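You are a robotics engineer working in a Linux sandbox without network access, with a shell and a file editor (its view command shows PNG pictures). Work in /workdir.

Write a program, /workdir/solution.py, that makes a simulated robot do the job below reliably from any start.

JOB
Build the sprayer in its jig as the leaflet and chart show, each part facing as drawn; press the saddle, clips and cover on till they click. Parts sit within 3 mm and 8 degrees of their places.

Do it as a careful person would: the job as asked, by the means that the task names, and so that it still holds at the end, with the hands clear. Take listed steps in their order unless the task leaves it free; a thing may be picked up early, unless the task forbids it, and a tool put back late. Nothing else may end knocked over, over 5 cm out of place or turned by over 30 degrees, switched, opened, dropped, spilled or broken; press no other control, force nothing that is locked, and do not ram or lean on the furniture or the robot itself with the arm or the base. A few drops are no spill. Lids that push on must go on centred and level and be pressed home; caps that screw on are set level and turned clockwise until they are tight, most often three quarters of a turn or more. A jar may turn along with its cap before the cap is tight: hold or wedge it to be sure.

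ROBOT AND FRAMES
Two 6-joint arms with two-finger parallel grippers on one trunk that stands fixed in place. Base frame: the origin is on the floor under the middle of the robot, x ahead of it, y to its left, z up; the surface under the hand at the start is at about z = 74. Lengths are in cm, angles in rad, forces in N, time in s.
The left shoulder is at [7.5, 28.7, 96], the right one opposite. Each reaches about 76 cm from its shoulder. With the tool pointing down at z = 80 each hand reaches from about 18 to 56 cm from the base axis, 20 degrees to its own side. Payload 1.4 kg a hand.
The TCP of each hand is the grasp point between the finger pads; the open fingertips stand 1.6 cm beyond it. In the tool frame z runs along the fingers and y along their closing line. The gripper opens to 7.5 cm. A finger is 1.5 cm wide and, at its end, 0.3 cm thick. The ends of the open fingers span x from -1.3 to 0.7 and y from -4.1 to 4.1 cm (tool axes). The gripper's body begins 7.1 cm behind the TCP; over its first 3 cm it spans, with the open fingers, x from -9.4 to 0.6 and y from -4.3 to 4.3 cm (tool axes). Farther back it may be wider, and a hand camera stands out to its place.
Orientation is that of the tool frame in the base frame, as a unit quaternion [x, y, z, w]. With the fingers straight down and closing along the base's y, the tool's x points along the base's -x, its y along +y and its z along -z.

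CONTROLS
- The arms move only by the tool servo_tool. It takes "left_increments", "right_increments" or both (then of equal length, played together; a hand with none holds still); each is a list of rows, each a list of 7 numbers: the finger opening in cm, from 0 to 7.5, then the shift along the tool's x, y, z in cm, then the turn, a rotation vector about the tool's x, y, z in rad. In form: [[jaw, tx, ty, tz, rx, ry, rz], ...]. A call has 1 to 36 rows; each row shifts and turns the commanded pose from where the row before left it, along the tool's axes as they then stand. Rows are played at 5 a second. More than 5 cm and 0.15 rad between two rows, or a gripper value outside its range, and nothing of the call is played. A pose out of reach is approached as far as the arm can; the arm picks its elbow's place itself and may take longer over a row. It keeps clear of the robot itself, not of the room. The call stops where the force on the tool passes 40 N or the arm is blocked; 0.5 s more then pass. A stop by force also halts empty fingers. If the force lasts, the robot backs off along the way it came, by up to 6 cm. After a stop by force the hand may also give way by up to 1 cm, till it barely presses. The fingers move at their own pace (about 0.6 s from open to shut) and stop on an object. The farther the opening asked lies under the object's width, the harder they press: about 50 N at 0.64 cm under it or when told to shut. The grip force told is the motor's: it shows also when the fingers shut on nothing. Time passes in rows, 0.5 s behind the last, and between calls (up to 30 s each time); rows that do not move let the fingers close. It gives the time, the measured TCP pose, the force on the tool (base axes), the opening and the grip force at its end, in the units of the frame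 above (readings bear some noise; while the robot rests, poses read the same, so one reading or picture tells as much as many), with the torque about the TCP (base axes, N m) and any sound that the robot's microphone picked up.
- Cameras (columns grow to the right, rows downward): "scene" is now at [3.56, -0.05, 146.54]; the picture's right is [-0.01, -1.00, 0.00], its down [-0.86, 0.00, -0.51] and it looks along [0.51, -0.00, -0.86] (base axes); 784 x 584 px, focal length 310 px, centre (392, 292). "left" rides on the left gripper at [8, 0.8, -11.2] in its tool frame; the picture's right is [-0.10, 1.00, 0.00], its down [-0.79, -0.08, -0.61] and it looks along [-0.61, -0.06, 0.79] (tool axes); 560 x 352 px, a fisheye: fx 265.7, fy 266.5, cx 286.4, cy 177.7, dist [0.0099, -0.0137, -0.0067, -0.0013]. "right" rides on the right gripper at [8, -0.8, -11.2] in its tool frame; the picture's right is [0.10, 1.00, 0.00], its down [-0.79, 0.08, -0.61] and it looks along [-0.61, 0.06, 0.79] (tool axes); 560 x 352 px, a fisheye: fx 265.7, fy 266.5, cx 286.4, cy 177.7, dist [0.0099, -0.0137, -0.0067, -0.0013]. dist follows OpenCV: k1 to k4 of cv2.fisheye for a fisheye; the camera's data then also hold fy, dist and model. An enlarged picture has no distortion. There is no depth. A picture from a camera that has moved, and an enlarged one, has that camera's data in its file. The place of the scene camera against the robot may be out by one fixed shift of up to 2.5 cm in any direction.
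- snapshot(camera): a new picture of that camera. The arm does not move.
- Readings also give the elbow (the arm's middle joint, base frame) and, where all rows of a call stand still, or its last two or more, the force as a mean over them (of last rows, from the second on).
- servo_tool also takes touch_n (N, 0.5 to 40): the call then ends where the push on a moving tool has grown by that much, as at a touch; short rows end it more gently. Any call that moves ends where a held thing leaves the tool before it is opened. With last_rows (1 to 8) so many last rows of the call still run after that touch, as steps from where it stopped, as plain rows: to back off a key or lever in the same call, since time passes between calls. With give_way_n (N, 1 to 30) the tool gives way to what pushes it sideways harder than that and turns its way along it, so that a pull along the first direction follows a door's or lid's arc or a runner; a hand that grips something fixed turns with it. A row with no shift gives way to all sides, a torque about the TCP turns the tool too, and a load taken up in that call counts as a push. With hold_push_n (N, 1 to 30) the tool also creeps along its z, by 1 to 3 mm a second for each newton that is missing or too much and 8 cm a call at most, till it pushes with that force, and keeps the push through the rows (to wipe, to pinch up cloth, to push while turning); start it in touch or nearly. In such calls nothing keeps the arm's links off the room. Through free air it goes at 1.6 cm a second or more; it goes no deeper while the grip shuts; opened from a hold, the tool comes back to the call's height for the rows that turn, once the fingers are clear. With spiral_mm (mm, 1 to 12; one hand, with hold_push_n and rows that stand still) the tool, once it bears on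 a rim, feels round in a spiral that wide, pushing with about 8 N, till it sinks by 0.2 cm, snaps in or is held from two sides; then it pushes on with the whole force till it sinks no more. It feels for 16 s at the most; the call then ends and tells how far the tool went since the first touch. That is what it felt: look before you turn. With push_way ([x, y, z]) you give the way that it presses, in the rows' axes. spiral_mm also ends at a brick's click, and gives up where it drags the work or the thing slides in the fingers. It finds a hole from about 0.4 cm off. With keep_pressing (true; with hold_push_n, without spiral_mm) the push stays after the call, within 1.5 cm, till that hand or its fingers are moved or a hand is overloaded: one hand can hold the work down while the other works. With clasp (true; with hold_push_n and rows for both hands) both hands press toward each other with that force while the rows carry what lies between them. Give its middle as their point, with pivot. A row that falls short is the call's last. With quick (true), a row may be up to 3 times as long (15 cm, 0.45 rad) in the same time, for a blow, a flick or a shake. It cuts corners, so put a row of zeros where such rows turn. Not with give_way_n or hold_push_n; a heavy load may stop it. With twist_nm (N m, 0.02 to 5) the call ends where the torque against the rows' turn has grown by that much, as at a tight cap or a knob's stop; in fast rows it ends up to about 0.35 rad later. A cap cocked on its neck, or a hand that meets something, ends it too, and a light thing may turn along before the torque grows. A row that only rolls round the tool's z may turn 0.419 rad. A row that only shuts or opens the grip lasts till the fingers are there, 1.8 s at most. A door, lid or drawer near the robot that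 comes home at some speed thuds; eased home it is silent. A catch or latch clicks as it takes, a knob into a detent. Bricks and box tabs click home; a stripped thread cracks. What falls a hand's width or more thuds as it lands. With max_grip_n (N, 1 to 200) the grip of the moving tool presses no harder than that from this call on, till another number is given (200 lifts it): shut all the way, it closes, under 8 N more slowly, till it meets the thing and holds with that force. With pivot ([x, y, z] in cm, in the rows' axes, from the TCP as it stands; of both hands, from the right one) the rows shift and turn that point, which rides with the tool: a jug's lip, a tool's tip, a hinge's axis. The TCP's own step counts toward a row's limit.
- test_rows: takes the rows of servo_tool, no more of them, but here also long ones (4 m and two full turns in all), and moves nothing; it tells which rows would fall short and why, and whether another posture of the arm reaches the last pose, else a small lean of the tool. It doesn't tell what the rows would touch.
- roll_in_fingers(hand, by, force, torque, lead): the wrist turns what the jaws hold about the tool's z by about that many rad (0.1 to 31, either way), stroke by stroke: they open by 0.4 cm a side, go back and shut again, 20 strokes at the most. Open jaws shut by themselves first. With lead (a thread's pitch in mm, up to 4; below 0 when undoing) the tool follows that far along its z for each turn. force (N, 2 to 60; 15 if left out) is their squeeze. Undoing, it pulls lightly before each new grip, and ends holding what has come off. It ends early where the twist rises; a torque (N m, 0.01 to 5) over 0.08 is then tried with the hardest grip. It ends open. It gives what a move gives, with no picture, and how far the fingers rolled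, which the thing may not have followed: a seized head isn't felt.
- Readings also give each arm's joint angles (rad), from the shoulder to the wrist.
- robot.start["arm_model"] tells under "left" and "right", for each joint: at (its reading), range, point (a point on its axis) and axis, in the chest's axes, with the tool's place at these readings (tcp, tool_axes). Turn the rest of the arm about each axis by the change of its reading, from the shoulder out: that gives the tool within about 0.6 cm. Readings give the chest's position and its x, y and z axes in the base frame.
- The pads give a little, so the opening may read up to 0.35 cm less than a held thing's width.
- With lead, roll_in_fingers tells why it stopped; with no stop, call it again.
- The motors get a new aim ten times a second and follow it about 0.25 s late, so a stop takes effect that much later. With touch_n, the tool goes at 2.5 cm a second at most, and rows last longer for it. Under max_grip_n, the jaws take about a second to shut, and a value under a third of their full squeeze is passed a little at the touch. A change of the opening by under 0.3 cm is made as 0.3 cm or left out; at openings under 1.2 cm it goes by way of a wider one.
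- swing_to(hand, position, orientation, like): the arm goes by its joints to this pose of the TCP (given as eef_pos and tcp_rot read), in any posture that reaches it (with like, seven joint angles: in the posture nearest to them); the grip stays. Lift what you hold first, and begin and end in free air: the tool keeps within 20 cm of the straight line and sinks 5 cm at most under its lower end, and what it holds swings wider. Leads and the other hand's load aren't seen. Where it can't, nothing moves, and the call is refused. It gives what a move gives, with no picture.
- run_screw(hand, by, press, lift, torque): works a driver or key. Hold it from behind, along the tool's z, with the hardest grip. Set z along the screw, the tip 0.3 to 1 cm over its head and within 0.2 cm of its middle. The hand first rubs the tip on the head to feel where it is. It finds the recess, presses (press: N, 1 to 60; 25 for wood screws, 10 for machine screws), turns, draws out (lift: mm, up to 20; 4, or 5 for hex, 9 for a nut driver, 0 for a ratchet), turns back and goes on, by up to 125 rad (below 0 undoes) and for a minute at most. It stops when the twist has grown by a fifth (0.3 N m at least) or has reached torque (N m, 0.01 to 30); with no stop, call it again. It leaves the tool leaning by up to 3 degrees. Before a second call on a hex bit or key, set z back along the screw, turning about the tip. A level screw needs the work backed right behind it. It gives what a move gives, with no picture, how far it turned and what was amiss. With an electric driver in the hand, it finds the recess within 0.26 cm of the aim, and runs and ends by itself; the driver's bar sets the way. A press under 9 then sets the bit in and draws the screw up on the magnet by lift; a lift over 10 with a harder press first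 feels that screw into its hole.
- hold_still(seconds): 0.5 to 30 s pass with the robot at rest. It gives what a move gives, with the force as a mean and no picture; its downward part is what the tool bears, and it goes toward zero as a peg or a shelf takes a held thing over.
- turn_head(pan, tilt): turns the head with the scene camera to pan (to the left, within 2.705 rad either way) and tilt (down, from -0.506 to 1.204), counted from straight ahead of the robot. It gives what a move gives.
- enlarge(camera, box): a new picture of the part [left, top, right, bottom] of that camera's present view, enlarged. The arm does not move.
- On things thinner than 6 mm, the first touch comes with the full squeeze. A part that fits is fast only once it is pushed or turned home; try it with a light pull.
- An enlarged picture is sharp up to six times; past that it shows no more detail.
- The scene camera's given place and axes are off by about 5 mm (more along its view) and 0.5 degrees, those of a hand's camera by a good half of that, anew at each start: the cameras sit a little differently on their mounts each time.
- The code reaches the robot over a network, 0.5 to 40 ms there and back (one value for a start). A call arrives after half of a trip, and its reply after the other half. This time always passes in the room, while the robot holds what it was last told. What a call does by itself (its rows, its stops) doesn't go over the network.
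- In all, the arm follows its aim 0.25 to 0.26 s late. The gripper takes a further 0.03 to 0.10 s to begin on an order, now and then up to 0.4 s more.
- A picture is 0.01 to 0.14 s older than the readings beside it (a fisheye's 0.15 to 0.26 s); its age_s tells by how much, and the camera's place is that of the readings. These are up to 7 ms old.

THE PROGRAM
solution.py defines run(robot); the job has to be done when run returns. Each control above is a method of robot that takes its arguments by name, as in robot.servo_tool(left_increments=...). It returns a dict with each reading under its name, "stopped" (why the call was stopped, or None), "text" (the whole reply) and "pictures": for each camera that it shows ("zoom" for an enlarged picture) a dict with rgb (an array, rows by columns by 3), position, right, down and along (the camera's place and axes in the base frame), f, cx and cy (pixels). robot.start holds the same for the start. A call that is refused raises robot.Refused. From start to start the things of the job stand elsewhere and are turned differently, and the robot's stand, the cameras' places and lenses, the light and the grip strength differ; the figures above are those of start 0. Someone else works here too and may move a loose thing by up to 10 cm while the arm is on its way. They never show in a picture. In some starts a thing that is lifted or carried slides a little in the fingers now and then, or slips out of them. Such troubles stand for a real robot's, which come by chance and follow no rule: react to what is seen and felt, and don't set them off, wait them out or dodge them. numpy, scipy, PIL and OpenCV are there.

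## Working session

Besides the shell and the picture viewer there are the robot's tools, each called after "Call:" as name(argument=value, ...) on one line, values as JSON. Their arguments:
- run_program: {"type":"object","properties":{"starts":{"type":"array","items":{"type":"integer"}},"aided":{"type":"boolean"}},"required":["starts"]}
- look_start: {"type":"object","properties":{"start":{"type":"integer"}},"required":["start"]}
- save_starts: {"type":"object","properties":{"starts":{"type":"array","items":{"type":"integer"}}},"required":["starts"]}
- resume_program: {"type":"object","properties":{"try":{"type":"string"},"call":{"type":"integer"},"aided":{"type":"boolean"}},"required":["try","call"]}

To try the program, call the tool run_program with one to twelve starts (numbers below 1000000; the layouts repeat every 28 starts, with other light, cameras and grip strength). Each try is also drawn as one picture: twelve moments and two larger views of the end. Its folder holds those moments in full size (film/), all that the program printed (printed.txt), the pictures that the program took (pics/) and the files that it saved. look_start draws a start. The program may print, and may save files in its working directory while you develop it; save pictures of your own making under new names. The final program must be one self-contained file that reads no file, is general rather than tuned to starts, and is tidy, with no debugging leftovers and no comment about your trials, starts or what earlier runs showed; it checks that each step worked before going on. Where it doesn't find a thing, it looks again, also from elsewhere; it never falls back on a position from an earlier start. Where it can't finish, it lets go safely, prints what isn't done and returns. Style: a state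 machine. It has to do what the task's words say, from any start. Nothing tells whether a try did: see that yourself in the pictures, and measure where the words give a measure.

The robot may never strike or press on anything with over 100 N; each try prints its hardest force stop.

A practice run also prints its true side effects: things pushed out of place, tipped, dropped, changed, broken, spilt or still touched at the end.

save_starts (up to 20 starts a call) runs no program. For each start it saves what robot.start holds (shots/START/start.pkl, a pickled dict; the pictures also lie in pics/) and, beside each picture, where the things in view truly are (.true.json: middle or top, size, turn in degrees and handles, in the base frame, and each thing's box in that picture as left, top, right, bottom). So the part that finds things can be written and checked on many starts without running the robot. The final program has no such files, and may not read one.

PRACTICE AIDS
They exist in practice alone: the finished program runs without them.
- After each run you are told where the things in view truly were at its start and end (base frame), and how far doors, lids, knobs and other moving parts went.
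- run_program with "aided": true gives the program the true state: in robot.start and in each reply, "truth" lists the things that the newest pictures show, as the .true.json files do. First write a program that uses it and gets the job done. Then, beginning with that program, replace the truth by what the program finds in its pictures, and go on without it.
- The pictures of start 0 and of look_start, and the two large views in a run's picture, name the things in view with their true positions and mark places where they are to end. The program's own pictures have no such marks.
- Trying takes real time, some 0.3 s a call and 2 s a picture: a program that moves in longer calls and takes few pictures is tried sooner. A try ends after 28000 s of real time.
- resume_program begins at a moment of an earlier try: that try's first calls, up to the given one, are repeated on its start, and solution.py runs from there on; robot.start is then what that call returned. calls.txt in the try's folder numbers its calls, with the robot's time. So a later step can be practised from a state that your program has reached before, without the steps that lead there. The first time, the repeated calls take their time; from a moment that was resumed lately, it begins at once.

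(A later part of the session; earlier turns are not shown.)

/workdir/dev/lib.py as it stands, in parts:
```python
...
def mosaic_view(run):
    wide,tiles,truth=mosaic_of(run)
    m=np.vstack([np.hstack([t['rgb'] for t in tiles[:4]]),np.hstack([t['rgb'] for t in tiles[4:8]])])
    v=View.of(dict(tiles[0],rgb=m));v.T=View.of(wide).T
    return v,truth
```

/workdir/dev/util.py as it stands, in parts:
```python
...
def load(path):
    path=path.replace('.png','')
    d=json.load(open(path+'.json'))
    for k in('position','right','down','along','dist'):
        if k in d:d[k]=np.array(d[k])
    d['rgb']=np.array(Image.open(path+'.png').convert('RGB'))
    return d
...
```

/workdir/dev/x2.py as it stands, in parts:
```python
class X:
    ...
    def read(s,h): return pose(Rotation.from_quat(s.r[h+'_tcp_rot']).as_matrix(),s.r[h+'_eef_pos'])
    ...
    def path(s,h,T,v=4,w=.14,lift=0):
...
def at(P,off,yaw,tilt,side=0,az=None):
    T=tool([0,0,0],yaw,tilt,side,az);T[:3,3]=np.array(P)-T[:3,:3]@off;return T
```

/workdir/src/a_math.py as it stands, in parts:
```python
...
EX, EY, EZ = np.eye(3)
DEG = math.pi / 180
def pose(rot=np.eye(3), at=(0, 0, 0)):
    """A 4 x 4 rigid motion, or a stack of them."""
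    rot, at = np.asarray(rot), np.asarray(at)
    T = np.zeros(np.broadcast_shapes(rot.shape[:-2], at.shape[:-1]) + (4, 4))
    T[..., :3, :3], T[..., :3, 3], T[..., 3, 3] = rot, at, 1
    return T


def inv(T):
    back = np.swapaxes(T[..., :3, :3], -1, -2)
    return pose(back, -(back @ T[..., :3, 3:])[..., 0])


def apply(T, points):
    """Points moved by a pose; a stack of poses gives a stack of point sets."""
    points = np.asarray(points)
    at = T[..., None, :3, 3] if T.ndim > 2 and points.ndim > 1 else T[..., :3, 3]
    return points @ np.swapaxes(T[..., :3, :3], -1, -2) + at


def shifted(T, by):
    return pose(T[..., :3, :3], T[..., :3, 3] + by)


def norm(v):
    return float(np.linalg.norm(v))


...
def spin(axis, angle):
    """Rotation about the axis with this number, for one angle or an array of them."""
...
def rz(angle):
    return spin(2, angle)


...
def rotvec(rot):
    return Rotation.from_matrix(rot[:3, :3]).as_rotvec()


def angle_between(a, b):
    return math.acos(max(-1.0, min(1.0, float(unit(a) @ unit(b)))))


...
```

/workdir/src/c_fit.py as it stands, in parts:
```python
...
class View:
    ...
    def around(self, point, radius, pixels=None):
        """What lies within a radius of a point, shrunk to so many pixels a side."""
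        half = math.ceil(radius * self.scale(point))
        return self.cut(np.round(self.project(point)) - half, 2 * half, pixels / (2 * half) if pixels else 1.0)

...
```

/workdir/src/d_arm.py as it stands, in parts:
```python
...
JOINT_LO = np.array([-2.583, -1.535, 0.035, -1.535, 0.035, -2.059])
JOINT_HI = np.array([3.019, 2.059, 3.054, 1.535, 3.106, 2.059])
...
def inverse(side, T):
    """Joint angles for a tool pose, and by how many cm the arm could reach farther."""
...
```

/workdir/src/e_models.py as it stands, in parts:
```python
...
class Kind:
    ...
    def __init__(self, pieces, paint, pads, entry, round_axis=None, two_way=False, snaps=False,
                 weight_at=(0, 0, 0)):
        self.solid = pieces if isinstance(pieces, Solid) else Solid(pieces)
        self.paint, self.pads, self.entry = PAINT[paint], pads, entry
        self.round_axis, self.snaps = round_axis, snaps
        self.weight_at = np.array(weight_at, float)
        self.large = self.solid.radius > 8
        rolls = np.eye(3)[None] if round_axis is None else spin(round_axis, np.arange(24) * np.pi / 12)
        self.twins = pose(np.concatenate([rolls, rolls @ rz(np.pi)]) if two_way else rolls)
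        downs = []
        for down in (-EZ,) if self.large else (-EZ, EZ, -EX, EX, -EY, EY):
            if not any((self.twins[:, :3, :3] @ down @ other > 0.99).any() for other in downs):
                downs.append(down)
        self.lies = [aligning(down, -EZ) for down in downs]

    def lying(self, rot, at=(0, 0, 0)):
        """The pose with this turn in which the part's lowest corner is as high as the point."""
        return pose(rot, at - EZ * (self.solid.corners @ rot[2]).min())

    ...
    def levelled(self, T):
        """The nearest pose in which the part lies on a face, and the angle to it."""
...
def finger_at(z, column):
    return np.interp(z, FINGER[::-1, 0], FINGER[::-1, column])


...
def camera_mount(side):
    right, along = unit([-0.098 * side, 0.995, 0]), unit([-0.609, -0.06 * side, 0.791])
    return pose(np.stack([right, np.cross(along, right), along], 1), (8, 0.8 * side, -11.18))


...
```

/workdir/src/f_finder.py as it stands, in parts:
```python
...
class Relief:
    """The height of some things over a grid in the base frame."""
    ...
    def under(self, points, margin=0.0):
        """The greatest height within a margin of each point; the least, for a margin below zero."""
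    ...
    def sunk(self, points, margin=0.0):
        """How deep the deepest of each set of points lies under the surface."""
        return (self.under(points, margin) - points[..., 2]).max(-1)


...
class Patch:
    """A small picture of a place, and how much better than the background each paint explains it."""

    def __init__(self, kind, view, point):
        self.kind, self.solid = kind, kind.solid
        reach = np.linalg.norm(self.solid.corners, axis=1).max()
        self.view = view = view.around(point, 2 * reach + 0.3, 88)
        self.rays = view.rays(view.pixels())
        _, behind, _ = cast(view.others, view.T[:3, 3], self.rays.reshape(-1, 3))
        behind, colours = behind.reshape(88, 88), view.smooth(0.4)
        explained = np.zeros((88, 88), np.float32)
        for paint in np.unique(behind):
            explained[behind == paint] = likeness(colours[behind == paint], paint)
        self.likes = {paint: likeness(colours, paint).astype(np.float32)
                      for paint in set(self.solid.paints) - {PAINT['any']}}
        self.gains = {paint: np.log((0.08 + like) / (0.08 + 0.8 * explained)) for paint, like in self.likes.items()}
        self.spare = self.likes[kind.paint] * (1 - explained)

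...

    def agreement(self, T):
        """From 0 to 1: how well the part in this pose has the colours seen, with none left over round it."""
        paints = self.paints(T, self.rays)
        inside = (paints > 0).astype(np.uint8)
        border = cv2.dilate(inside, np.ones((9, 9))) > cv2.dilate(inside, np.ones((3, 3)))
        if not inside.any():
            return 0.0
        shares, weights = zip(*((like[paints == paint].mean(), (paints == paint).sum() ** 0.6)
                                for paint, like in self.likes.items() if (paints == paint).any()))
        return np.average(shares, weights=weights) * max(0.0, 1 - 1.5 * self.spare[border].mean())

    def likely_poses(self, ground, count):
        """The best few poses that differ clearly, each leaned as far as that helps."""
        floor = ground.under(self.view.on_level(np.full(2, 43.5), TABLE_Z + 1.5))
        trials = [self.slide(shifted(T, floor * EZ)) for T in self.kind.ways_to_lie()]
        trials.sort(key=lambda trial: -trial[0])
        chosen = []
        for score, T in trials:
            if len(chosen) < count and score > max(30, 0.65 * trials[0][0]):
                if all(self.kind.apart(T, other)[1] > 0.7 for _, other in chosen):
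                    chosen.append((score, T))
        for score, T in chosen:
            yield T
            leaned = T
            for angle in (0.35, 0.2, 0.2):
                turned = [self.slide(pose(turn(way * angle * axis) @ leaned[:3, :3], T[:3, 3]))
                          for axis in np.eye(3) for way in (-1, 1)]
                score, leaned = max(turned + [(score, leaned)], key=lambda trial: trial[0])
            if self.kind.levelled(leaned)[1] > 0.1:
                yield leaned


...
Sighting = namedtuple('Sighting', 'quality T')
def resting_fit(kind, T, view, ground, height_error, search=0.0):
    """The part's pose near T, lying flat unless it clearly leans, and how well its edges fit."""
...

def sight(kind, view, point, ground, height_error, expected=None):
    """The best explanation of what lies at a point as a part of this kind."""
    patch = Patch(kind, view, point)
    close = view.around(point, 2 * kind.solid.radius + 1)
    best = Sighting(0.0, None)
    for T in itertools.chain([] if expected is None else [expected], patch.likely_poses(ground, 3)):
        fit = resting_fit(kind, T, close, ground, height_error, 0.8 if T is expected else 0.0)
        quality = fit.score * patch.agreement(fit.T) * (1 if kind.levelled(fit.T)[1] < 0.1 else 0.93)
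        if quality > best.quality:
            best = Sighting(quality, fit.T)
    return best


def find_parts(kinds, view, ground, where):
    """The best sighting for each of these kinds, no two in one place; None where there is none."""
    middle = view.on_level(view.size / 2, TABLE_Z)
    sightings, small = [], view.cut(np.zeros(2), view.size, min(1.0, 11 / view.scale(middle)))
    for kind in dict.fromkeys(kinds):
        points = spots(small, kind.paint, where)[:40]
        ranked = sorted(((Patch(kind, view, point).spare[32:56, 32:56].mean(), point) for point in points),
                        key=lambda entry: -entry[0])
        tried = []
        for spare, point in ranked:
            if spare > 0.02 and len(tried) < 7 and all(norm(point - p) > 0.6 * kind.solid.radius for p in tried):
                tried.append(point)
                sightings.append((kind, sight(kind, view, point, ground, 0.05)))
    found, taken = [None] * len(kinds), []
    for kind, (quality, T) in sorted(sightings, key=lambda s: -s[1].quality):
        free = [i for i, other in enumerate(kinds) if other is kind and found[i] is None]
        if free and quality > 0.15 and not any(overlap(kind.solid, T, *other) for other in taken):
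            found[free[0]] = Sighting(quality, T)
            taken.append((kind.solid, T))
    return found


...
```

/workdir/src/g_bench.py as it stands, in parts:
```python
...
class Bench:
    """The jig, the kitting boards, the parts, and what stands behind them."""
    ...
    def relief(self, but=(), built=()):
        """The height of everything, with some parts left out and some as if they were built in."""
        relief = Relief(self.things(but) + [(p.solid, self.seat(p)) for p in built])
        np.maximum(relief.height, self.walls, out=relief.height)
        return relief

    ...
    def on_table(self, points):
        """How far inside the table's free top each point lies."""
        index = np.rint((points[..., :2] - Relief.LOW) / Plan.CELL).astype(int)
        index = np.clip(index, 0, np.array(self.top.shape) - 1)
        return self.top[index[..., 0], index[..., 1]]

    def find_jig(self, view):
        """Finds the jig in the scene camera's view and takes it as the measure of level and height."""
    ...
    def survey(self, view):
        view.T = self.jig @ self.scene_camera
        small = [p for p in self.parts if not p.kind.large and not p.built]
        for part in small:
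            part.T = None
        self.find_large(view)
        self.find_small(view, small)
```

View /tmp/a.png

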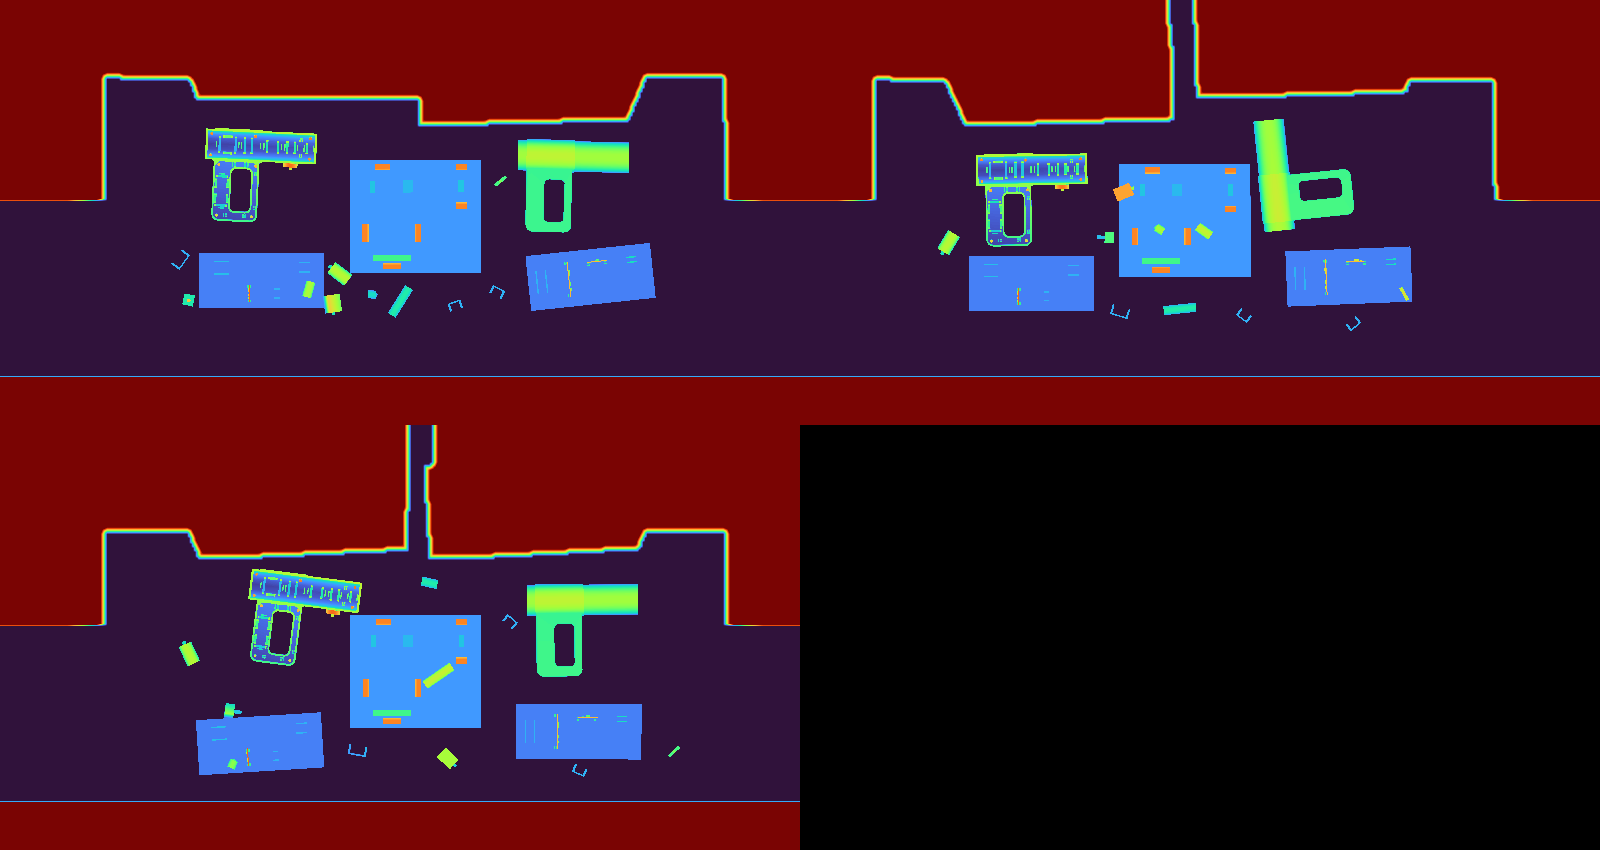

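```bash
cd /workdir; cat > src/h_plan.py <<'E'


# ---------------------------------------------------------------- ways to hold a part

Grips = namedtuple('Grips', 'T width cost')
TIP = FINGER[0, 0]
FINGER_CORNERS = np.array([(x, y, z) for z, back, front, _, outer in FINGER[:4] for x in (back, front) for y in (0, outer)])


def patch_points(patches):
    grids = [np.meshgrid(*(np.linspace(lo, hi, 1 + round((hi - lo) / 0.14)) for lo, hi in patch)) for patch in patches]
    return np.vstack([np.stack(grid, -1).reshape(-1, 2) for grid in grids])


@functools.cache
def skin_points(solid):
    """Points along all edges of a solid."""
    step = 0.5 if solid.radius > 8 else 0.25
    counts = 2 + (np.linalg.norm(solid.edges[:, 1] - solid.edges[:, 0], axis=1) / step).astype(int)
    points = np.vstack([np.linspace(a, b, n) for (a, b), n in zip(solid.edges, counts)])
    return points[np.unique(np.rint(1.5 * points / step), axis=0, return_index=True)[1]]


def under_finger(x, z, grow):
    """Whether points lie within a finger's outline, grown by so much."""
    return (z < TIP + grow) & (x < finger_at(z, 2) + grow) & (x > finger_at(z, 1) - 1.3 * grow)


def finger_places(kind, face, own, weight, width):
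    """Good places (x, z, cost) of the TCP on a face; all points are given along the tool's axes."""
    step = 0.8 if kind.large else 0.35
    sideways = np.arange(math.floor(face[:, 0].min() / step), face[:, 0].max() / step + 1.5) * step
    depths = np.arange(face[:, 2].min() + 0.26, min(face[:, 2].max() + 0.8, face[:, 2].min() + 5.5), 0.2) - TIP
    x0, z0 = (a.reshape(-1, 1) for a in np.meshgrid(sideways, depths))
    x, z = face[:, 0] - x0, face[:, 2] - z0
    touch, sure = under_finger(x, z, 0) & (z > -1), under_finger(x, z, -0.22) & (z > -1)
    count = np.maximum(touch.sum(1), 1)
    middle = touch @ face[:, ::2] / count[:, None]
    size = np.sqrt(np.maximum(touch @ (face[:, ::2] ** 2).sum(1) / count - (middle ** 2).sum(1), 1e-4))
    lever = np.linalg.norm(middle - weight[::2], axis=1)
    cost = (0.35 / size + 1.2 * (1 - sure.sum(1) / count) ** 2 + 0.25 * np.abs(middle[:, 1] - z0[:, 0] - 1.0)
            + (0.12 * (lever + abs(weight[1])) if kind.large else 0.5 * lever))
    rows = np.flatnonzero((sure.sum(1) > 1) & (size > 0.17))
    aside = np.abs(own[:, 1]) - width / 2
    near = (aside > 0.03) & (aside < 3.2)
    x, z = own[near, 0] - x0[rows], own[near, 2] - z0[rows]
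    rows = rows[~(under_finger(x, z, 0.12) & (aside[near] < finger_at(z, 4) + 0.55)).any(1)]
    rows = rows[np.argsort(cost[rows])]
    rows = rows[cost[rows] < cost[rows].min(initial=9) + 1.6]
    return [(x0[k, 0], z0[k, 0], cost[k]) for depth in depths for k in rows[z0[rows, 0] == depth][:4]]


@functools.cache
def grips_of(kind):
    """Tool poses in the part's frame that hold it, their widths, and a cost that is low for firm ones."""
    found = []
    for pad, flip, pitch in itertools.product(kind.pads, (1, -1), np.arange(48) * np.pi / 24):
        u, v = np.delete(np.eye(3), pad.axis, 0)
        y, z = flip * np.eye(3)[pad.axis], math.cos(pitch) * u + math.sin(pitch) * v
        if kind.large and z[2] > -0.6:
            continue
        rot, width = np.c_[np.cross(y, z), y, z], pad.span[1] - pad.span[0]
        centre = np.eye(3)[pad.axis] * sum(pad.span) / 2
        points = patch_points(pad.patches) @ [u, v] + centre, skin_points(kind.solid), kind.weight_at
        by_edges = min(kind.solid.hi - kind.solid.lo) < 0.55 and width > 1
        for x, depth, cost in finger_places(kind, *((p - centre) @ rot for p in points), width):
            found.append((pose(rot, centre + rot @ (x, 0, depth)), width, cost + 1.5 * by_edges))
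    return Grips(*map(np.array, zip(*found)))


def finger_cloud(width, spare, points=FINGER_POINTS):
    """Points over the room that both fingers need to open from a width by so much a side."""
    y = width / 2 + points[:, 1] + spare * (points[:, 1] > 0)
    return np.vstack([np.c_[points[:, 0], way * y, points[:, 2]] for way in (-1, 1)])


def crowding(relief, points, levels):
    """For each set of points: infinite where the first margin isn't kept, else a cost for the others."""
    cost = np.where(relief.sunk(points, levels[0][0]) > -levels[0][1], np.inf, 0)
    rows = np.flatnonzero(cost == 0)
    for margin, weight in levels[1:]:
        cost[rows] += weight * np.clip(relief.sunk(points[rows], margin) / margin + 1, 0, 1)
    return cost


def in_chunks(rows):
    return np.array_split(rows, 1 + len(rows) // 1000)


def posture_cost(side, tools, relief):
    """How awkward tool poses are for an arm: its reach, its joints' ends, its camera's view, room for its body."""
    q, slack = inverse(side, tools)
    margin = np.minimum(q - JOINT_LO, JOINT_HI - q).min(-1)
    camera_height = tools[:, 2, :3] @ camera_mount(side)[:3, 3]
    cost = (np.where((slack > 0.7) & (margin > 0.09), 0, np.inf) + 0.25 * np.maximum(0, 3.0 - slack) ** 2
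            + 12 * np.maximum(0, 0.35 - margin) ** 2 + 1.5 * (1 + tools[:, 2, 2]) + 3 * tools[:, 2, 1] ** 2
            + 0.2 * np.maximum(0, 6.5 - camera_height) + 0.06 * np.maximum(0, -side * tools[:, 1, 3] - 8))
    for rows in in_chunks(np.flatnonzero(np.isfinite(cost))):
        cost[rows] += crowding(relief, apply(tools[rows], BODY_POINTS[side]), [(0.5, 0.4), (1.5, 1.2)])
    return cost


def finger_cost(tools, widths, spare, relief, points=FINGER_POINTS):
    """How crowded the fingers are in these tool poses."""
    cost = np.zeros(len(tools))
    for width in np.unique(widths):
        rows = np.flatnonzero(widths == width)
        cost[rows] = crowding(relief, apply(tools[rows], finger_cloud(width, spare, FINGER_CORNERS[:8])), [(0, 0.05)])
        for chunk in in_chunks(rows[cost[rows] == 0]):
            cloud = apply(tools[chunk], finger_cloud(width, spare, points))
            cost[chunk] = crowding(relief, cloud, [(0, 0.05), (0.2, 2.0), (0.5, 0.6)])
    return cost


# ---------------------------------------------------------------- planning a part's way to its seat

Move = namedtuple('Move', 'side grip width source target seats cost')
ARMS = (1, -1)
PICK_SPARE, RELEASE_SPARE = 0.4, 0.22
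REGRIP_COST, GOOD_ENOUGH = 3.0, 7.0


def least(values, groups, count):
    """The least of the values in each numbered group, along the last axis."""
    out = np.full(values.shape[:-1] + (count,), np.inf)
    for row, source in zip(out.reshape(-1, count), values.reshape(len(out.reshape(-1, count)), -1)):
        np.minimum.at(row, groups, source)
    return out


class Place:
    """Poses of a part that would all do, each at an extra cost, and the wanted grips that come from above."""

    def __init__(self, kind, poses, extras=0.0, wanted=True):
        grips, ups = grips_of(kind), poses[:, 2, :3].T
        fit = (grips.T[:, :3, 2] @ ups < -0.55) & (np.abs(grips.T[:, :3, 1] @ ups) < 0.72)
        self.grip, self.variant = np.nonzero(fit & np.reshape(wanted, (-1, 1)))
        self.poses, self.count = poses, len(grips.T)
        self.tools, self.widths = poses[self.variant] @ grips.T[self.grip], grips.width[self.grip]
        self.entries = np.tile(np.broadcast_to(extras, len(poses))[self.variant], (2, 1))

    def rate(self, relief, spare):
        """The cost of holding the part here, by arm and grip."""
        self.entries += [posture_cost(side, self.tools, relief) for side in ARMS]
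        rows = np.flatnonzero(np.isfinite(self.entries).any(0))
        self.entries[:, rows] += finger_cost(self.tools[rows], self.widths[rows], spare, relief)
        return least(self.entries, self.grip, self.count)

    def pose_for(self, arm, grip):
        rows = np.flatnonzero(self.grip == grip)
        return self.poses[self.variant[rows[self.entries[arm, rows].argmin()]]]


class Stand(Place):
    """A way to lie on a level surface, to be tried quickly at many stations; like grips are tried as one."""

    def __init__(self, kind, poses, extras, spare):
        super().__init__(kind, poses, extras)
        self.extras = extras
        room = finger_cost(shifted(self.tools, TABLE_Z * EZ), self.widths, spare, Relief(), FINGER_CORNERS)
        rows = np.flatnonzero(np.isfinite(room))
        self.grip, self.own = self.grip[rows], self.entries[0, rows] + room[rows]
        looks = np.rint(np.c_[self.tools[rows, :3, 1] * 9, self.tools[rows, :3, 2] * 12, self.tools[rows, :2, 3] / 3])
        _, first, self.group = np.unique(looks, axis=0, return_index=True, return_inverse=True)
        self.tools, self.group = self.tools[rows[first]], self.group.ravel()
        self.variant = self.widths = self.entries = None

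    def postures(self, arm, groups, stations, relief):
        tools = (stations[:, None] @ self.tools[groups]).reshape(-1, 4, 4)
        return posture_cost(ARMS[arm], tools, relief).reshape(len(stations), len(groups))

    def by_station(self, grip_costs, stations, relief):
        """The least cost at each station, given what each arm and grip costs elsewhere."""
        best = np.full(len(stations), np.inf)
        for arm, costs in enumerate(least(self.own + grip_costs[:, self.grip], self.group, len(self.tools))):
            groups = np.flatnonzero(np.isfinite(costs))
            groups = groups[np.argsort(costs[groups])[:200]]
            best = np.minimum(best, (self.postures(arm, groups, stations, relief) + costs[groups]).min(1, initial=np.inf))
        return best

    def by_grip(self, station_costs, stations, relief):
        """The least cost of each arm and grip, given what each station costs afterwards."""
        rows = np.argsort(station_costs)[:80]
        groups = np.arange(len(self.tools))
        costs = np.array([(self.postures(arm, groups, stations[rows], relief) + station_costs[rows, None]).min(0, initial=np.inf)
                          for arm in (0, 1)])
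        return least(self.own + costs[:, self.group], self.grip, self.count)


@functools.lru_cache(2)
def stands_of(kind):
    """For each steady way to lie: how the part may be put down so, and how taken up."""
    stands = []
    for lie in kind.lies:
        rest = kind.lying(lie)
        corners, weight = apply(rest, kind.solid.corners), apply(rest, kind.weight_at)
        foot = cv2.convexHull(corners[corners[:, 2] < 0.03, :2].astype(np.float32))
        footing = cv2.pointPolygonTest(foot, tuple(weight[:2].tolist()), True) / weight[2]
        rolls = kind.round_axis is not None and abs(lie[2, kind.round_axis]) < 0.5
        if footing > 0.25 or rolls or kind.large:
            leans = [np.eye(3)] + [spin(axis, way * 0.2) for axis in (0, 1) for way in (-1, 1)
                                   if footing > 0.5 and kind.round_axis is None and not kind.large]
            put = np.concatenate([kind.lying(lean @ lie) @ kind.twins for lean in leans])
            extras = np.repeat([0.0] + [1.2] * (len(leans) - 1), len(kind.twins)) + 1.0 * (footing < 0.4 and not rolls)
            stands.append((Stand(kind, put, extras, PICK_SPARE), Stand(kind, rest @ kind.twins, 0.0, PICK_SPARE)))
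    return [(put, take) for put, take in stands if len(put.tools) and len(take.tools)]


def stations_for(kind, bench, relief, parking):
    """Frames on free level spots, turned every way; for parking, away from the jig."""
    step = 4.0 if kind.large else 1.0
    spots = np.stack(np.meshgrid(np.arange(24, 62, step), np.arange(-50, 50, step), TABLE_Z), -1).reshape(-1, 3)
    turns = pose(rz(np.arange(24) * np.pi / 12))
    if kind.large:
        stations = (pose(at=spots)[:, None] @ turns).reshape(-1, 4, 4)
        feet = apply(stations, skin_points(kind.solid)[::12])
        free = (relief.under(feet, 1.5).max(1) < TABLE_Z + 0.1) & (bench.on_table(feet).min(1) > 1)
        return stations[free][::1 + free.sum() // 400]
    radius = round(np.linalg.norm(kind.solid.corners, axis=1).max() + 1.2, 1)
    spots[:, 2] = relief.under(spots, radius)
    free = (spots[:, 2] - relief.under(spots, -radius) < 0.1) & (spots[:, 2] < TABLE_Z + 1.1)
    free &= bench.on_table(spots) > radius + 1.5
    if parking:
        free &= (np.abs(apply(inv(bench.jig), spots)[:, :2]) > (11.3 + radius, 13.1 + radius)).any(1)
    spots = spots[free]
    merit = (sum(2.0 * (relief.under(spots, radius + more) < spots[:, 2] + 1.1) for more in (1.5, 3.0))
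             - 0.12 * np.abs(spots[:, 0] - 38) - 0.04 * np.abs(spots[:, 1]))
    chosen = []
    for spot in spots[np.argsort(-merit)]:
        if len(chosen) < 10 and all(norm(spot - other) > 8 for other in chosen):
            chosen.append(spot)
    return (pose(at=np.reshape(chosen, (-1, 1, 3))) @ turns).reshape(-1, 4, 4)


def seat_place(part, bench):
    """Where the hand may let go of a part: in its seat, or a little above it."""
    kind, seat = part.kind, bench.seat(part)
    rises = [kind.entry] if kind.snaps and not kind.large else [0.0] if kind.large else [0.0, 0.15, 0.3]
    poses = np.concatenate([shifted(seat, rise * EZ) @ kind.twins for rise in rises])
    return Place(kind, poses, np.repeat(5 * (np.array(rises) - rises[0]), len(kind.twins)))


def plan_move(part, bench, penalties, held=None, before=()):
    """The next move of a part toward its seat, by way of free spots if need be; None if there is none.

    penalties adds to the cost of each arm and grip. With held, a pair of arm and pose of the tool in the
    part's frame, the part is in that hand already. With before, these parts are to be built in first,
    and the part only gets out of their way.
    """
    kind, grips = part.kind, grips_of(part.kind)
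    now = bench.relief([part])
    later = bench.relief([part, *before], before) if before else now
    source = Place(kind, part.T @ kind.twins)
    start = source.rate(now, PICK_SPARE) + grips.cost + penalties
    if not np.isfinite(start).any():
        return None

    def cheapest(place, costs, seats, more=0.0):
        arm, grip = np.unravel_index((start + costs).argmin(), start.shape)
        total = start[arm, grip] + costs[arm, grip] + more
        if np.isfinite(total):
            return [Move(ARMS[arm], grips.T[grip], grips.width[grip], source.pose_for(arm, grip),
                         place.pose_for(arm, grip), seats, total)]
        return []

    seat = seat_place(part, bench)
    onward = seat.rate(later, RELEASE_SPARE)
    moves = [] if before else cheapest(seat, onward, True)
    if moves and moves[0].cost < GOOD_ENOUGH:
        return moves[0]
    both = bench.relief([part], before) if before else now
    stations = stations_for(kind, bench, both, bool(before))
    for _ in range(3 if len(stations) else 0):
        onward = onward + grips.cost + REGRIP_COST
        ahead = [(put, take, take.by_station(onward, stations, later)) for put, take in stands_of(kind)]
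        ahead = [entry for entry in ahead if np.isfinite(entry[2]).any()]
        trials = []
        for put, take, rest in ahead:
            rows = np.flatnonzero(np.isfinite(rest))
            totals = put.by_station(start, stations[rows], now) + rest[rows]
            trials += [(total, stations[k], put, take) for total, k in zip(totals, rows) if np.isfinite(total)]
        tried = []
        for total, station, put, take in sorted(trials, key=lambda trial: trial[0]):
            if len(tried) > 11 or total > min([move.cost for move in moves], default=np.inf) - 0.3:
                break
            if sum(norm(station[:3, 3] - other[:3, 3]) < 1 for other in tried) < 3:
                tried.append(station)
                leaving = Place(kind, station @ take.poses, wanted=np.isfinite(onward).any(0))
                arriving = Place(kind, station @ put.poses, put.extras, np.isfinite(start).any(0))
                moves += cheapest(arriving, arriving.rate(now, PICK_SPARE), False,
                                  (leaving.rate(later, PICK_SPARE) + onward).min())
        if moves or not ahead:
            break
        onward = np.min([put.by_grip(rest, stations, later) for put, _, rest in ahead], 0)
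    return min(moves, key=lambda move: move.cost, default=None)
E
cat > dev/t_plan.py <<'E'
import sys;sys.path.insert(0,'/workdir/dev')
from lib import *
def loadb(n):
    b=Bench();b.jig,b.boards,b.top,b.walls,Ts=pickle.load(open('/tmp/bench_%s.pkl'%n,'rb'))
    for p,T in zip(b.parts,Ts):p.T=T
    return b
def desc(side,T):
    q,s=inverse(side,T);return 'tilt %2.0f az %4.0f roll %2.0f J6 %4.0f sl %4.1f'%(angle_between(T[:3,2],-EZ)/DEG,math.atan2(T[1,2],T[0,2])/DEG,abs(math.asin(T[2,1]))/DEG,q[5]/DEG,s)
def show(p,m,t):
    if m is None: print('%-14s NONE %.1fs'%(p.name,t));return
    print('%-14s %s w%.1f c%4.1f | %s | %s | %s %.1fs'%(p.name,'LR'[m.side<0],m.width,m.cost,desc(m.side,m.source@m.grip),desc(m.side,m.target@m.grip),'SEAT' if m.seats else m.target[:2,3].round(),t))
if __name__=='__main__':
  for n in sys.argv[1:]:
    b=loadb(n);print('bench',n,b.jig[:2,3])
    sh=Relief([(SHELL.solid,b.seat(b.shell))])
    for i,p in enumerate(b.parts[1:-1],1):
        if (sh.under(apply(p.T,p.solid.corners),2.5)>74.1).any():
            t=time.time();m=plan_move(p,b,0,before=b.parts[:i]);show(p,m,time.time()-t)
            if m:p.T=p.kind.lying(p.kind.levelled(m.target)[0][:3,:3],[*m.target[:2,3],apply(m.target,p.solid.corners)[:,2].min()])
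    for p in b.parts:
        for k in range(4):
            t=time.time();m=plan_move(p,b,0);show(p,m,time.time()-t)
            if m is None or m.seats:break
            p.T=p.kind.lying(p.kind.levelled(m.target)[0][:3,:3],[*m.target[:2,3],apply(m.target,p.solid.corners)[:,2].min()])
        p.T=b.seat(p);p.built=True
E
cd dev; python3 t_plan.py 28 29
```

```text
bench 28 [51.618 -3.099]
lower shell    L w1.5 c 4.2 | tilt 25 az   -3 roll  0 J6   -2 sl  6.6 | tilt 22 az    0 roll  0 J6   35 sl  2.4 | SEAT 0.6s
water pump     L w3.5 c 2.3 | tilt 15 az  -82 roll  0 J6  -51 sl 21.9 | tilt 37 az    0 roll  0 J6   29 sl  3.5 | SEAT 0.9s
pump motor     L w2.7 c 6.4 | tilt 19 az   14 roll 12 J6   83 sl 20.6 | tilt 21 az  -46 roll 15 J6  -63 sl  3.0 | SEAT 1.7s
inlet valve    L w2.2 c 4.5 | tilt 37 az -102 roll  0 J6   32 sl  7.8 | tilt 52 az    0 roll  0 J6   31 sl  2.8 | SEAT 0.5s
inline filter  R w3.2 c 4.7 | tilt 29 az   74 roll  0 J6  -17 sl  4.5 | tilt 30 az    0 roll  0 J6   25 sl  4.2 | SEAT 2.7s
brass jet      R w1.6 c 7.6 | tilt 31 az   95 roll  6 J6  -34 sl 12.3 | tilt 30 az   90 roll  0 J6  -75 sl  1.0 | SEAT 0.5s
lamp board     NONE 0.8s
trigger switch R w2.8 c 2.6 | tilt 30 az   39 roll  0 J6  -28 sl  7.4 | tilt 30 az    0 roll  0 J6   32 sl  3.4 | SEAT 0.5s
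battery cell   L w6.5 c 1.8 | tilt  4 az   57 roll  0 J6  -69 sl 10.0 | tilt 15 az  -90 roll  0 J6  -58 sl  4.7 | SEAT 3.6s
charging board NONE 0.8s
control board  NONE 1.3s
far cell clip  R w2.7 c 8.5 | tilt  0 az  -34 roll  0 J6   13 sl 15.4 | tilt  0 az -120 roll  0 J6   87 sl 16.7 | [ 39. -46.] 0.9s
far cell clip  R w2.7 c 4.3 | tilt 37 az   60 roll  0 J6   67 sl 13.3 | tilt 52 az    0 roll  0 J6   33 sl 11.5 | SEAT 0.2s
near cell clip R w2.7 c 5.8 | tilt 37 az  153 roll  0 J6   27 sl  5.6 | tilt 52 az    0 roll  0 J6   36 sl 13.3 | SEAT 0.1s
motor saddle   L w3.6 c 5.3 | tilt 45 az   54 roll  0 J6   35 sl 26.5 | tilt 45 az  -90 roll  0 J6  106 sl  2.5 | SEAT 0.4s
vented cover   R w1.5 c 2.2 | tilt 22 az   -2 roll  0 J6   -3 sl  7.5 | tilt 22 az    0 roll  0 J6   31 sl  4.6 | SEAT 0.4s
bench 29 [51.013  2.936]
water pump     L w2.6 c 6.3 | tilt 15 az  -68 roll  0 J6  -51 sl  2.3 | tilt 15 az  -90 roll  0 J6  -85 sl 11.4 | [48. 26.] 1.0s
inline filter  L w1.8 c 8.0 | tilt 12 az  -35 roll 12 J6  -85 sl  5.7 | tilt  0 az    0 roll  0 J6   91 sl 23.2 | [36. 25.] 3.7s
brass jet      L w1.6 c 9.4 | tilt  0 az  -26 roll  0 J6   80 sl  4.4 | tilt  0 az   30 roll  0 J6  -11 sl  3.1 | [37. -4.] 0.6s
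lower shell    L w1.5 c 4.0 | tilt 17 az    0 roll  0 J6   -4 sl  7.8 | tilt 15 az    0 roll  0 J6   30 sl  3.6 | SEAT 0.1s
water pump     L w3.5 c 2.1 | tilt 22 az    0 roll  0 J6    5 sl 17.3 | tilt 23 az    0 roll  0 J6   26 sl  1.8 | SEAT 0.2s
pump motor     L w2.7 c 5.3 | tilt 15 az  134 roll  4 J6  -47 sl  3.1 | tilt 15 az  -90 roll  0 J6  104 sl  1.4 | SEAT 1.4s
inlet valve    L w2.2 c 3.0 | tilt 37 az  -93 roll  0 J6  -86 sl 11.7 | tilt 38 az    0 roll  0 J6   31 sl  2.3 | SEAT 0.1s
inline filter  L w3.2 c 3.4 | tilt  0 az   -0 roll  0 J6    8 sl 18.3 | tilt 30 az    0 roll  0 J6   29 sl  2.2 | SEAT 2.0s
brass jet      R w1.6 c 5.2 | tilt 23 az  120 roll  0 J6  -84 sl 13.6 | tilt 27 az   58 roll 15 J6  -66 sl  5.3 | SEAT 0.2s
lamp board     NONE 0.2s
trigger switch R w2.8 c 3.6 | tilt 38 az  -61 roll  0 J6   44 sl 29.6 | tilt 38 az    0 roll  0 J6   36 sl  2.5 | SEAT 0.3s
battery cell   L w6.5 c 1.9 | tilt  0 az -175 roll  0 J6   45 sl 12.7 | tilt 15 az  -90 roll  0 J6  -65 sl  7.8 | SEAT 2.6s
charging board R w0.2 c 2.1 | tilt 15 az  -88 roll  0 J6   88 sl 16.4 | tilt 15 az   90 roll  0 J6  -45 sl  2.7 | SEAT 0.2s
control board  R w0.2 c 2.4 | tilt 23 az    2 roll  0 J6    6 sl 25.3 | tilt 23 az    0 roll  0 J6   39 sl  4.0 | SEAT 0.1s
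far cell clip  R w2.7 c 8.8 | tilt  0 az  134 roll  0 J6  -36 sl 25.9 | tilt  0 az  135 roll  0 J6   74 sl  7.7 | [43. -5.] 0.6s
far cell clip  R w2.7 c 4.5 | tilt 37 az  -45 roll  0 J6  -80 sl  8.5 | tilt 53 az    0 roll  0 J6   38 sl  7.0 | SEAT 0.1s
near cell clip R w2.7 c 8.5 | tilt  0 az    3 roll  0 J6   70 sl 18.7 | tilt  0 az -150 roll  0 J6    3 sl  5.2 | [43. -6.] 0.3s
near cell clip L w2.7 c 4.3 | tilt 37 az   30 roll  0 J6  -89 sl  3.8 | tilt 53 az    0 roll  0 J6   23 sl 24.6 | SEAT 0.1s
motor saddle   L w3.6 c 8.6 | tilt  0 az  -81 roll  0 J6   10 sl 19.6 | tilt  0 az   90 roll  0 J6  -39 sl  6.0 | [36. -3.] 0.5s
motor saddle   L w3.6 c 4.4 | tilt 45 az  -90 roll  0 J6  -43 sl 19.9 | tilt 45 az  -90 roll  0 J6   97 sl  3.1 | SEAT 0.1s
vented cover   R w3.6 c 4.2 | tilt 30 az   96 roll  0 J6  -99 sl  4.5 | tilt 30 az    0 roll  0 J6   45 sl  2.4 | SEAT 0.1s
```

```bash
cd /workdir/dev; cat > /tmp/t.py <<'E'
import sys;sys.path.insert(0,'/workdir/dev')
from t_plan import *
b=loadb('28')
for p in b.parts:
    if 'board' in p.name:
        g=grips_of(p.kind);now=b.relief([p]);s=Place(p.kind,p.T@p.kind.twins).rate(now,PICK_SPARE)+g.cost
        pl=seat_place(p,b);e=pl.rate(now,RELEASE_SPARE)
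        print(p.name,p.T[:3,3],rotvec(p.T)/DEG,np.isfinite(s).sum(1),np.isfinite(e).sum(1),np.isfinite(s+e).sum(1))
        for w in np.unique(g.width):
          for arm in(0,1):
            f=lambda m:sorted(set(np.round(np.degrees(np.arctan2(g.T[m,0,2]+g.T[m,1,2],-g.T[m,2,2]))).astype(int).tolist()))
            print('  ',w,arm,'start',f(np.isfinite(s[arm])&(g.width==w)),'seat',f(np.isfinite(e[arm])&(g.width==w)))
        pc=np.array([posture_cost(sd,pl.tools,now) for sd in ARMS]);print('   posture ok',np.isfinite(pc).sum(1),len(pl.tools))
    p.T=b.seat(p);p.built=True
E
python3 /tmp/t.py
```

```text
lamp board [36.335 30.155 76.403] [  0.077  -0.022 179.988] [835  12] [ 17 375] [0 0]
   0.16 0 start [-53, -45, -38, -30, -22, -15, -8, 0, 7, 15, 22, 30, 37] seat [52]
   0.16 1 start [] seat [15, 22, 30, 37, 45, 52]
   3.4 0 start [-45, -38, -30, -22, -15, -8, 0, 7, 15, 22, 30, 37, 45, 52] seat []
   3.4 1 start [-53] seat [15, 22, 30, 37, 45, 52]
   posture ok [  92 2218] 9456
charging board [ 42.675 -39.508  76.104] [   9.541 -179.731    0.003] [  0 958] [329 288] [0 0]
   0.16 0 start [] seat [-53, -45, -38, -30, -22, -15, -8, 0, 7]
   0.16 1 start [-172, -165, -158, -150, -142, -135, -128, 135, 142, 150, 158, 165, 172, 180] seat [0, 7, 15, 22, 30, 37, 45, 52]
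   4.0 0 start [] seat [0, 7, 15, 22, 30, 37, 45, 52]
   4.0 1 start [-172, -165, -158, -150, -142, -135, -128, 158, 165, 172, 180] seat [0, 7, 15, 22, 30, 37, 45, 52]
   posture ok [2601 2299] 9648
control board [ 39.217 -33.785  76.105] [179.636   9.9     0.033] [  0 490] [187 226] [0 0]
   0.16 0 start [] seat [7, 15, 22, 30, 37, 45, 52]
   0.16 1 start [-172, -165, -158, -150, 128, 135, 142, 150, 158, 165, 172, 180] seat [0, 7, 15, 22, 30, 37, 45, 52]
   posture ok [1098 1329] 6444
```

```bash
cd /workdir; python3 - <<'E'
p='src/f_finder.py';s=open(p).read()
s=s.replace('''    def __init__(self, kind, view, point):
        self.kind, self.solid = kind, kind.solid
        reach = np.linalg.norm(self.solid.corners, axis=1).max()
        self.view = view = view.around(point, 2 * reach + 0.3, 88)''','''    def __init__(self, kind, view, point, span=2.0):
        self.kind, self.solid = kind, kind.solid
        self.view = view = view.around(point, span * kind.reach + 0.3, 88)''')
a=s.index("    def agreement(self, T):");b=s.index("    def likely_poses")
s=s[:a]+'''    def judge(self, T):
        """The evidence for a pose, and from 0 to 1 how well the colours fit with none left over round it."""
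        paints = self.paints(T, self.rays)
        masks = {paint: paints == paint for paint in self.likes if (paints == paint).any()}
        if not masks:
            return 0.0, 0.0
        inside = (paints > 0).astype(np.uint8)
        border = cv2.dilate(inside, np.ones((13, 13))) > cv2.dilate(inside, np.ones((3, 3)))
        share = np.average([self.likes[paint][mask].mean() for paint, mask in masks.items()],
                           weights=[mask.sum() ** 0.7 for mask in masks.values()])
        return (sum(self.gains[paint][mask].sum() for paint, mask in masks.items()),
                share * max(0.0, 1 - 1.5 * self.spare[border].mean()))

'''+s[b:]
a=s.index("def sight(");b=s.index("def find_parts")
s=s[:a]+'''def sight(kind, view, point, ground, height_error, expected=None):
    """The best explanation of what lies at a point as a part of this kind; in doubt it lies upright."""
    close = view.around(point, 2 * kind.reach + 1)
    fits = [] if expected is None else [resting_fit(kind, expected, close, ground, height_error, 0.8)]
    fits += [resting_fit(kind, T, close, ground, height_error) for T in Patch(kind, view, point).likely_poses(ground, 3)]
    if not fits:
        return Sighting(0.0, None)
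    patch = Patch(kind, view, max(fits, key=lambda fit: fit.score).T[:3, 3], 1.3)
    rated = []
    for fit in fits:
        evidence, agreement = patch.judge(fit.T)
        bias = (1 + 0.04 * (fit.T[2, 2] > 0.7)) * (1 - 0.03 * (kind.levelled(fit.T)[1] > 0.1))
        rated.append((max(evidence, 0) * (0.6 + 0.4 * fit.score) * bias, Sighting(fit.score * agreement, fit.T)))
    return max(rated, key=lambda entry: entry[0])[1]


'''+s[b:]
s=s.replace("trials.sort(key=lambda trial: -trial[0])","trials.sort(key=lambda trial: -trial[0] * (1 + 0.04 * (trial[1][2, 2] > 0.7)))")
open(p,'w').write(s)
p='src/e_models.py';s=open(p).read()
s=s.replace("        self.large = self.solid.radius > 8\n","        self.reach = np.linalg.norm(self.solid.corners, axis=1).max()\n        self.large = self.reach > 8\n")
open(p,'w').write(s)
p='src/h_plan.py';s=open(p).read()
s=s.replace("round(np.linalg.norm(kind.solid.corners, axis=1).max() + 1.2, 1)","round(kind.reach + 1.2, 1)")
open(p,'w').write(s)
E
cat > dev/t_find.py <<'E'
import sys;sys.path.insert(0,'/workdir/dev')
from lib import *
def compare(b,truth,v=None):
    ims=[];D=[];out=[]
    for p in b.parts:
        tr=[x for x in truth if x['name'] in p.name]
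        if p.T is None or not tr: out.append((p.name,None,'' if tr else 'no truth'));continue
        c=p.middle();x=min(tr,key=lambda x:norm(c-x['centre']));D.append(c-x['centre'])
        R=p.T[:3,:3];yaw=math.atan2(R[1,0],R[0,0])/DEG-90;tilt=math.acos(np.clip(R[2,2],-1,1))/DEG
        if p.kind.round_axis is None:
            dy=(yaw-x['yaw']+180)%360-180
            if len(p.kind.twins)==2: dy=(dy+90)%180-90
            bad=abs(tilt-x['tilt'])>6 or (abs(dy)>6 and x['tilt']<60)
        else:
            a=R[:,p.kind.round_axis];yaw=math.atan2(a[1],a[0])/DEG-(180 if p.kind.round_axis else 90);dy=(yaw-x['yaw']+180)%360-180
            if len(p.kind.twins)==48: dy=(dy+90)%180-90
            bad=abs(dy)>6
        out.append((p.name,D[-1],'dyaw %.0f tilt %.0f/%d'%(dy,tilt,x['tilt']) if bad else ''))
    m=np.median(D,0);print('  offset',m,end=' ')
    for n,d,s in out:
        if d is None or s or norm(d-m)>.6: print('|',n,None if d is None else (d-m).round(1),s,end=' ')
    print()
if __name__=='__main__':
  for run in sys.argv[1:]:
    v,truth=mosaic_view(run);b=Bench();t=time.time();b.find_jig(v);b.survey(v);print(run,round(time.time()-t),end='')
    pickle.dump((b.jig,b.boards,b.top,b.walls,[p.T for p in b.parts]),open('/tmp/bench_%s.pkl'%run.split('start')[1],'wb'))
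    compare(b,truth)
E
cd dev; python3 t_find.py 010_start28 011_start29 011_start31;  python3 t_plan.py 28 31
```

```text
010_start28 19  offset [ 0.707 -0.086  0.004] 
011_start29 18  offset [0.202 0.881 0.003] 
011_start31 17  offset [-0.133 -0.32   0.005] | inlet valve [ 0.1  0.6 -0.5]  
bench 28 [51.618 -3.099]
lower shell    L w1.5 c 4.2 | tilt 25 az   -3 roll  0 J6   -2 sl  6.6 | tilt 22 az    0 roll  0 J6   35 sl  2.4 | SEAT 0.6s
water pump     L w3.5 c 2.3 | tilt 15 az  -82 roll  0 J6  -51 sl 21.9 | tilt 37 az    0 roll  0 J6   29 sl  3.5 | SEAT 0.9s
pump motor     L w2.7 c 6.4 | tilt 19 az   14 roll 12 J6   83 sl 20.6 | tilt 21 az  -46 roll 15 J6  -63 sl  3.0 | SEAT 1.7s
inlet valve    L w2.2 c 4.5 | tilt 37 az -102 roll  0 J6   32 sl  7.8 | tilt 52 az    0 roll  0 J6   31 sl  2.8 | SEAT 0.5s
inline filter  R w3.2 c 4.7 | tilt 29 az   74 roll  0 J6  -17 sl  4.5 | tilt 30 az    0 roll  0 J6   25 sl  4.2 | SEAT 2.7s
brass jet      R w1.6 c 7.6 | tilt 31 az   95 roll  6 J6  -34 sl 12.3 | tilt 30 az   90 roll  0 J6  -75 sl  1.0 | SEAT 0.5s
lamp board     R w3.4 c 8.8 | tilt 52 az   90 roll  0 J6  -21 sl  1.5 | tilt 53 az   90 roll  0 J6  -76 sl  2.5 | SEAT 0.8s
trigger switch R w2.8 c 2.6 | tilt 30 az   39 roll  0 J6  -28 sl  7.4 | tilt 30 az    0 roll  0 J6   32 sl  3.4 | SEAT 0.5s
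battery cell   L w6.5 c 1.8 | tilt  4 az   57 roll  0 J6  -69 sl 10.0 | tilt 15 az  -90 roll  0 J6  -58 sl  4.7 | SEAT 3.7s
charging board R w0.2 c 2.3 | tilt  0 az -171 roll  0 J6 -107 sl 16.0 | tilt  0 az  158 roll  0 J6  -48 sl  2.2 | SEAT 0.8s
control board  R w0.2 c 2.1 | tilt 15 az    6 roll  0 J6  -12 sl 21.9 | tilt 15 az    0 roll  0 J6   32 sl  4.2 | SEAT 1.2s
far cell clip  R w2.7 c 8.5 | tilt  0 az  -34 roll  0 J6   13 sl 15.4 | tilt  0 az -120 roll  0 J6   87 sl 16.7 | [ 39. -46.] 0.9s
far cell clip  R w2.7 c 4.3 | tilt 37 az   60 roll  0 J6   67 sl 13.3 | tilt 52 az    0 roll  0 J6   33 sl 11.5 | SEAT 0.1s
near cell clip R w2.7 c 5.8 | tilt 37 az  153 roll  0 J6   27 sl  5.6 | tilt 52 az    0 roll  0 J6   36 sl 13.3 | SEAT 0.1s
motor saddle   L w3.6 c 5.3 | tilt 45 az   54 roll  0 J6   35 sl 26.5 | tilt 45 az  -90 roll  0 J6  106 sl  2.5 | SEAT 0.4s
vented cover   R w1.5 c 2.2 | tilt 22 az   -2 roll  0 J6   -3 sl  7.5 | tilt 22 az    0 roll  0 J6   31 sl  4.6 | SEAT 0.4s
bench 31 [45.637 -3.235]
battery cell   R w1.8 c 6.1 | tilt  6 az   34 roll  6 J6  -90 sl 11.4 | tilt  0 az  150 roll  0 J6    8 sl  7.6 | [ 45. -45.] 4.8s
lower shell    L w1.5 c 4.0 | tilt 17 az   -9 roll  0 J6    3 sl  6.3 | tilt 15 az    0 roll  0 J6   39 sl  4.3 | SEAT 0.1s
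water pump     L w2.6 c 2.7 | tilt 30 az -134 roll  0 J6  -79 sl 10.0 | tilt 30 az  -90 roll  0 J6  -57 sl  2.9 | SEAT 0.2s
pump motor     L w4.2 c 4.0 | tilt  1 az  160 roll  0 J6   96 sl  8.7 | tilt 15 az    0 roll  0 J6   30 sl  3.5 | SEAT 2.2s
inlet valve    L w1.8 c 3.4 | tilt 18 az   -6 roll  0 J6  -15 sl 24.5 | tilt 45 az  -90 roll  0 J6  -48 sl  2.6 | SEAT 0.2s
inline filter  R w1.8 c 7.7 | tilt 32 az   58 roll 12 J6  -56 sl  0.7 | tilt 30 az   90 roll  0 J6  -65 sl  5.3 | SEAT 3.2s
brass jet      L w1.6 c11.4 | tilt 21 az -159 roll 15 J6  -34 sl 19.9 | tilt 15 az   90 roll  0 J6  -28 sl  8.8 | [27.  1.] 0.6s
brass jet      R w1.6 c 3.8 | tilt  0 az    0 roll  0 J6  -31 sl 12.2 | tilt  0 az -178 roll  0 J6  -65 sl  2.5 | SEAT 0.3s
lamp board     R w3.4 c 7.4 | tilt 45 az   94 roll  0 J6  -20 sl  2.4 | tilt 45 az   90 roll  0 J6  -74 sl  8.0 | SEAT 0.3s
trigger switch R w2.8 c 1.9 | tilt 15 az -135 roll  0 J6   90 sl 18.9 | tilt 15 az    0 roll  0 J6   36 sl  2.9 | SEAT 0.2s
battery cell   R w6.5 c 1.7 | tilt  0 az  -30 roll  0 J6   93 sl 12.1 | tilt 15 az   90 roll  0 J6  -46 sl  4.5 | SEAT 2.8s
charging board R w0.2 c 1.8 | tilt  0 az -175 roll  0 J6  -98 sl 22.0 | tilt  0 az -178 roll  0 J6  -43 sl  6.1 | SEAT 0.2s
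control board  R w0.2 c 1.6 | tilt  0 az  -60 roll  0 J6   -2 sl 21.1 | tilt  0 az -178 roll  0 J6   34 sl  3.8 | SEAT 0.1s
far cell clip  R w2.7 c10.2 | tilt 22 az  157 roll  0 J6    4 sl 19.7 | tilt 23 az  105 roll  0 J6   83 sl 25.3 | [ 31. -16.] 0.6s
far cell clip  R w2.7 c 5.0 | tilt 37 az  -75 roll  0 J6  -45 sl 15.0 | tilt 52 az    0 roll  0 J6   39 sl 15.1 | SEAT 0.2s
near cell clip R w2.7 c 8.8 | tilt  8 az  -41 roll  0 J6   48 sl  2.6 | tilt  8 az  -60 roll  0 J6   88 sl 16.0 | [ 38. -11.] 0.3s
near cell clip R w2.7 c 4.3 | tilt 38 az  120 roll  0 J6   64 sl 11.8 | tilt 52 az    0 roll  0 J6   42 sl 16.6 | SEAT 0.2s
motor saddle   R w3.6 c10.1 | tilt  5 az -162 roll  2 J6 -109 sl  7.7 | tilt  8 az   75 roll  0 J6  -20 sl 15.8 | [28.  0.] 0.6s
motor saddle   L w3.6 c 4.8 | tilt 45 az -105 roll  0 J6  -58 sl 24.6 | tilt 45 az  -90 roll  0 J6  108 sl  8.4 | SEAT 0.2s
vented cover   R w1.5 c 1.4 | tilt  7 az    1 roll  0 J6   -7 sl  4.8 | tilt  7 az    0 roll  0 J6   34 sl  4.3 | SEAT 0.1s
```

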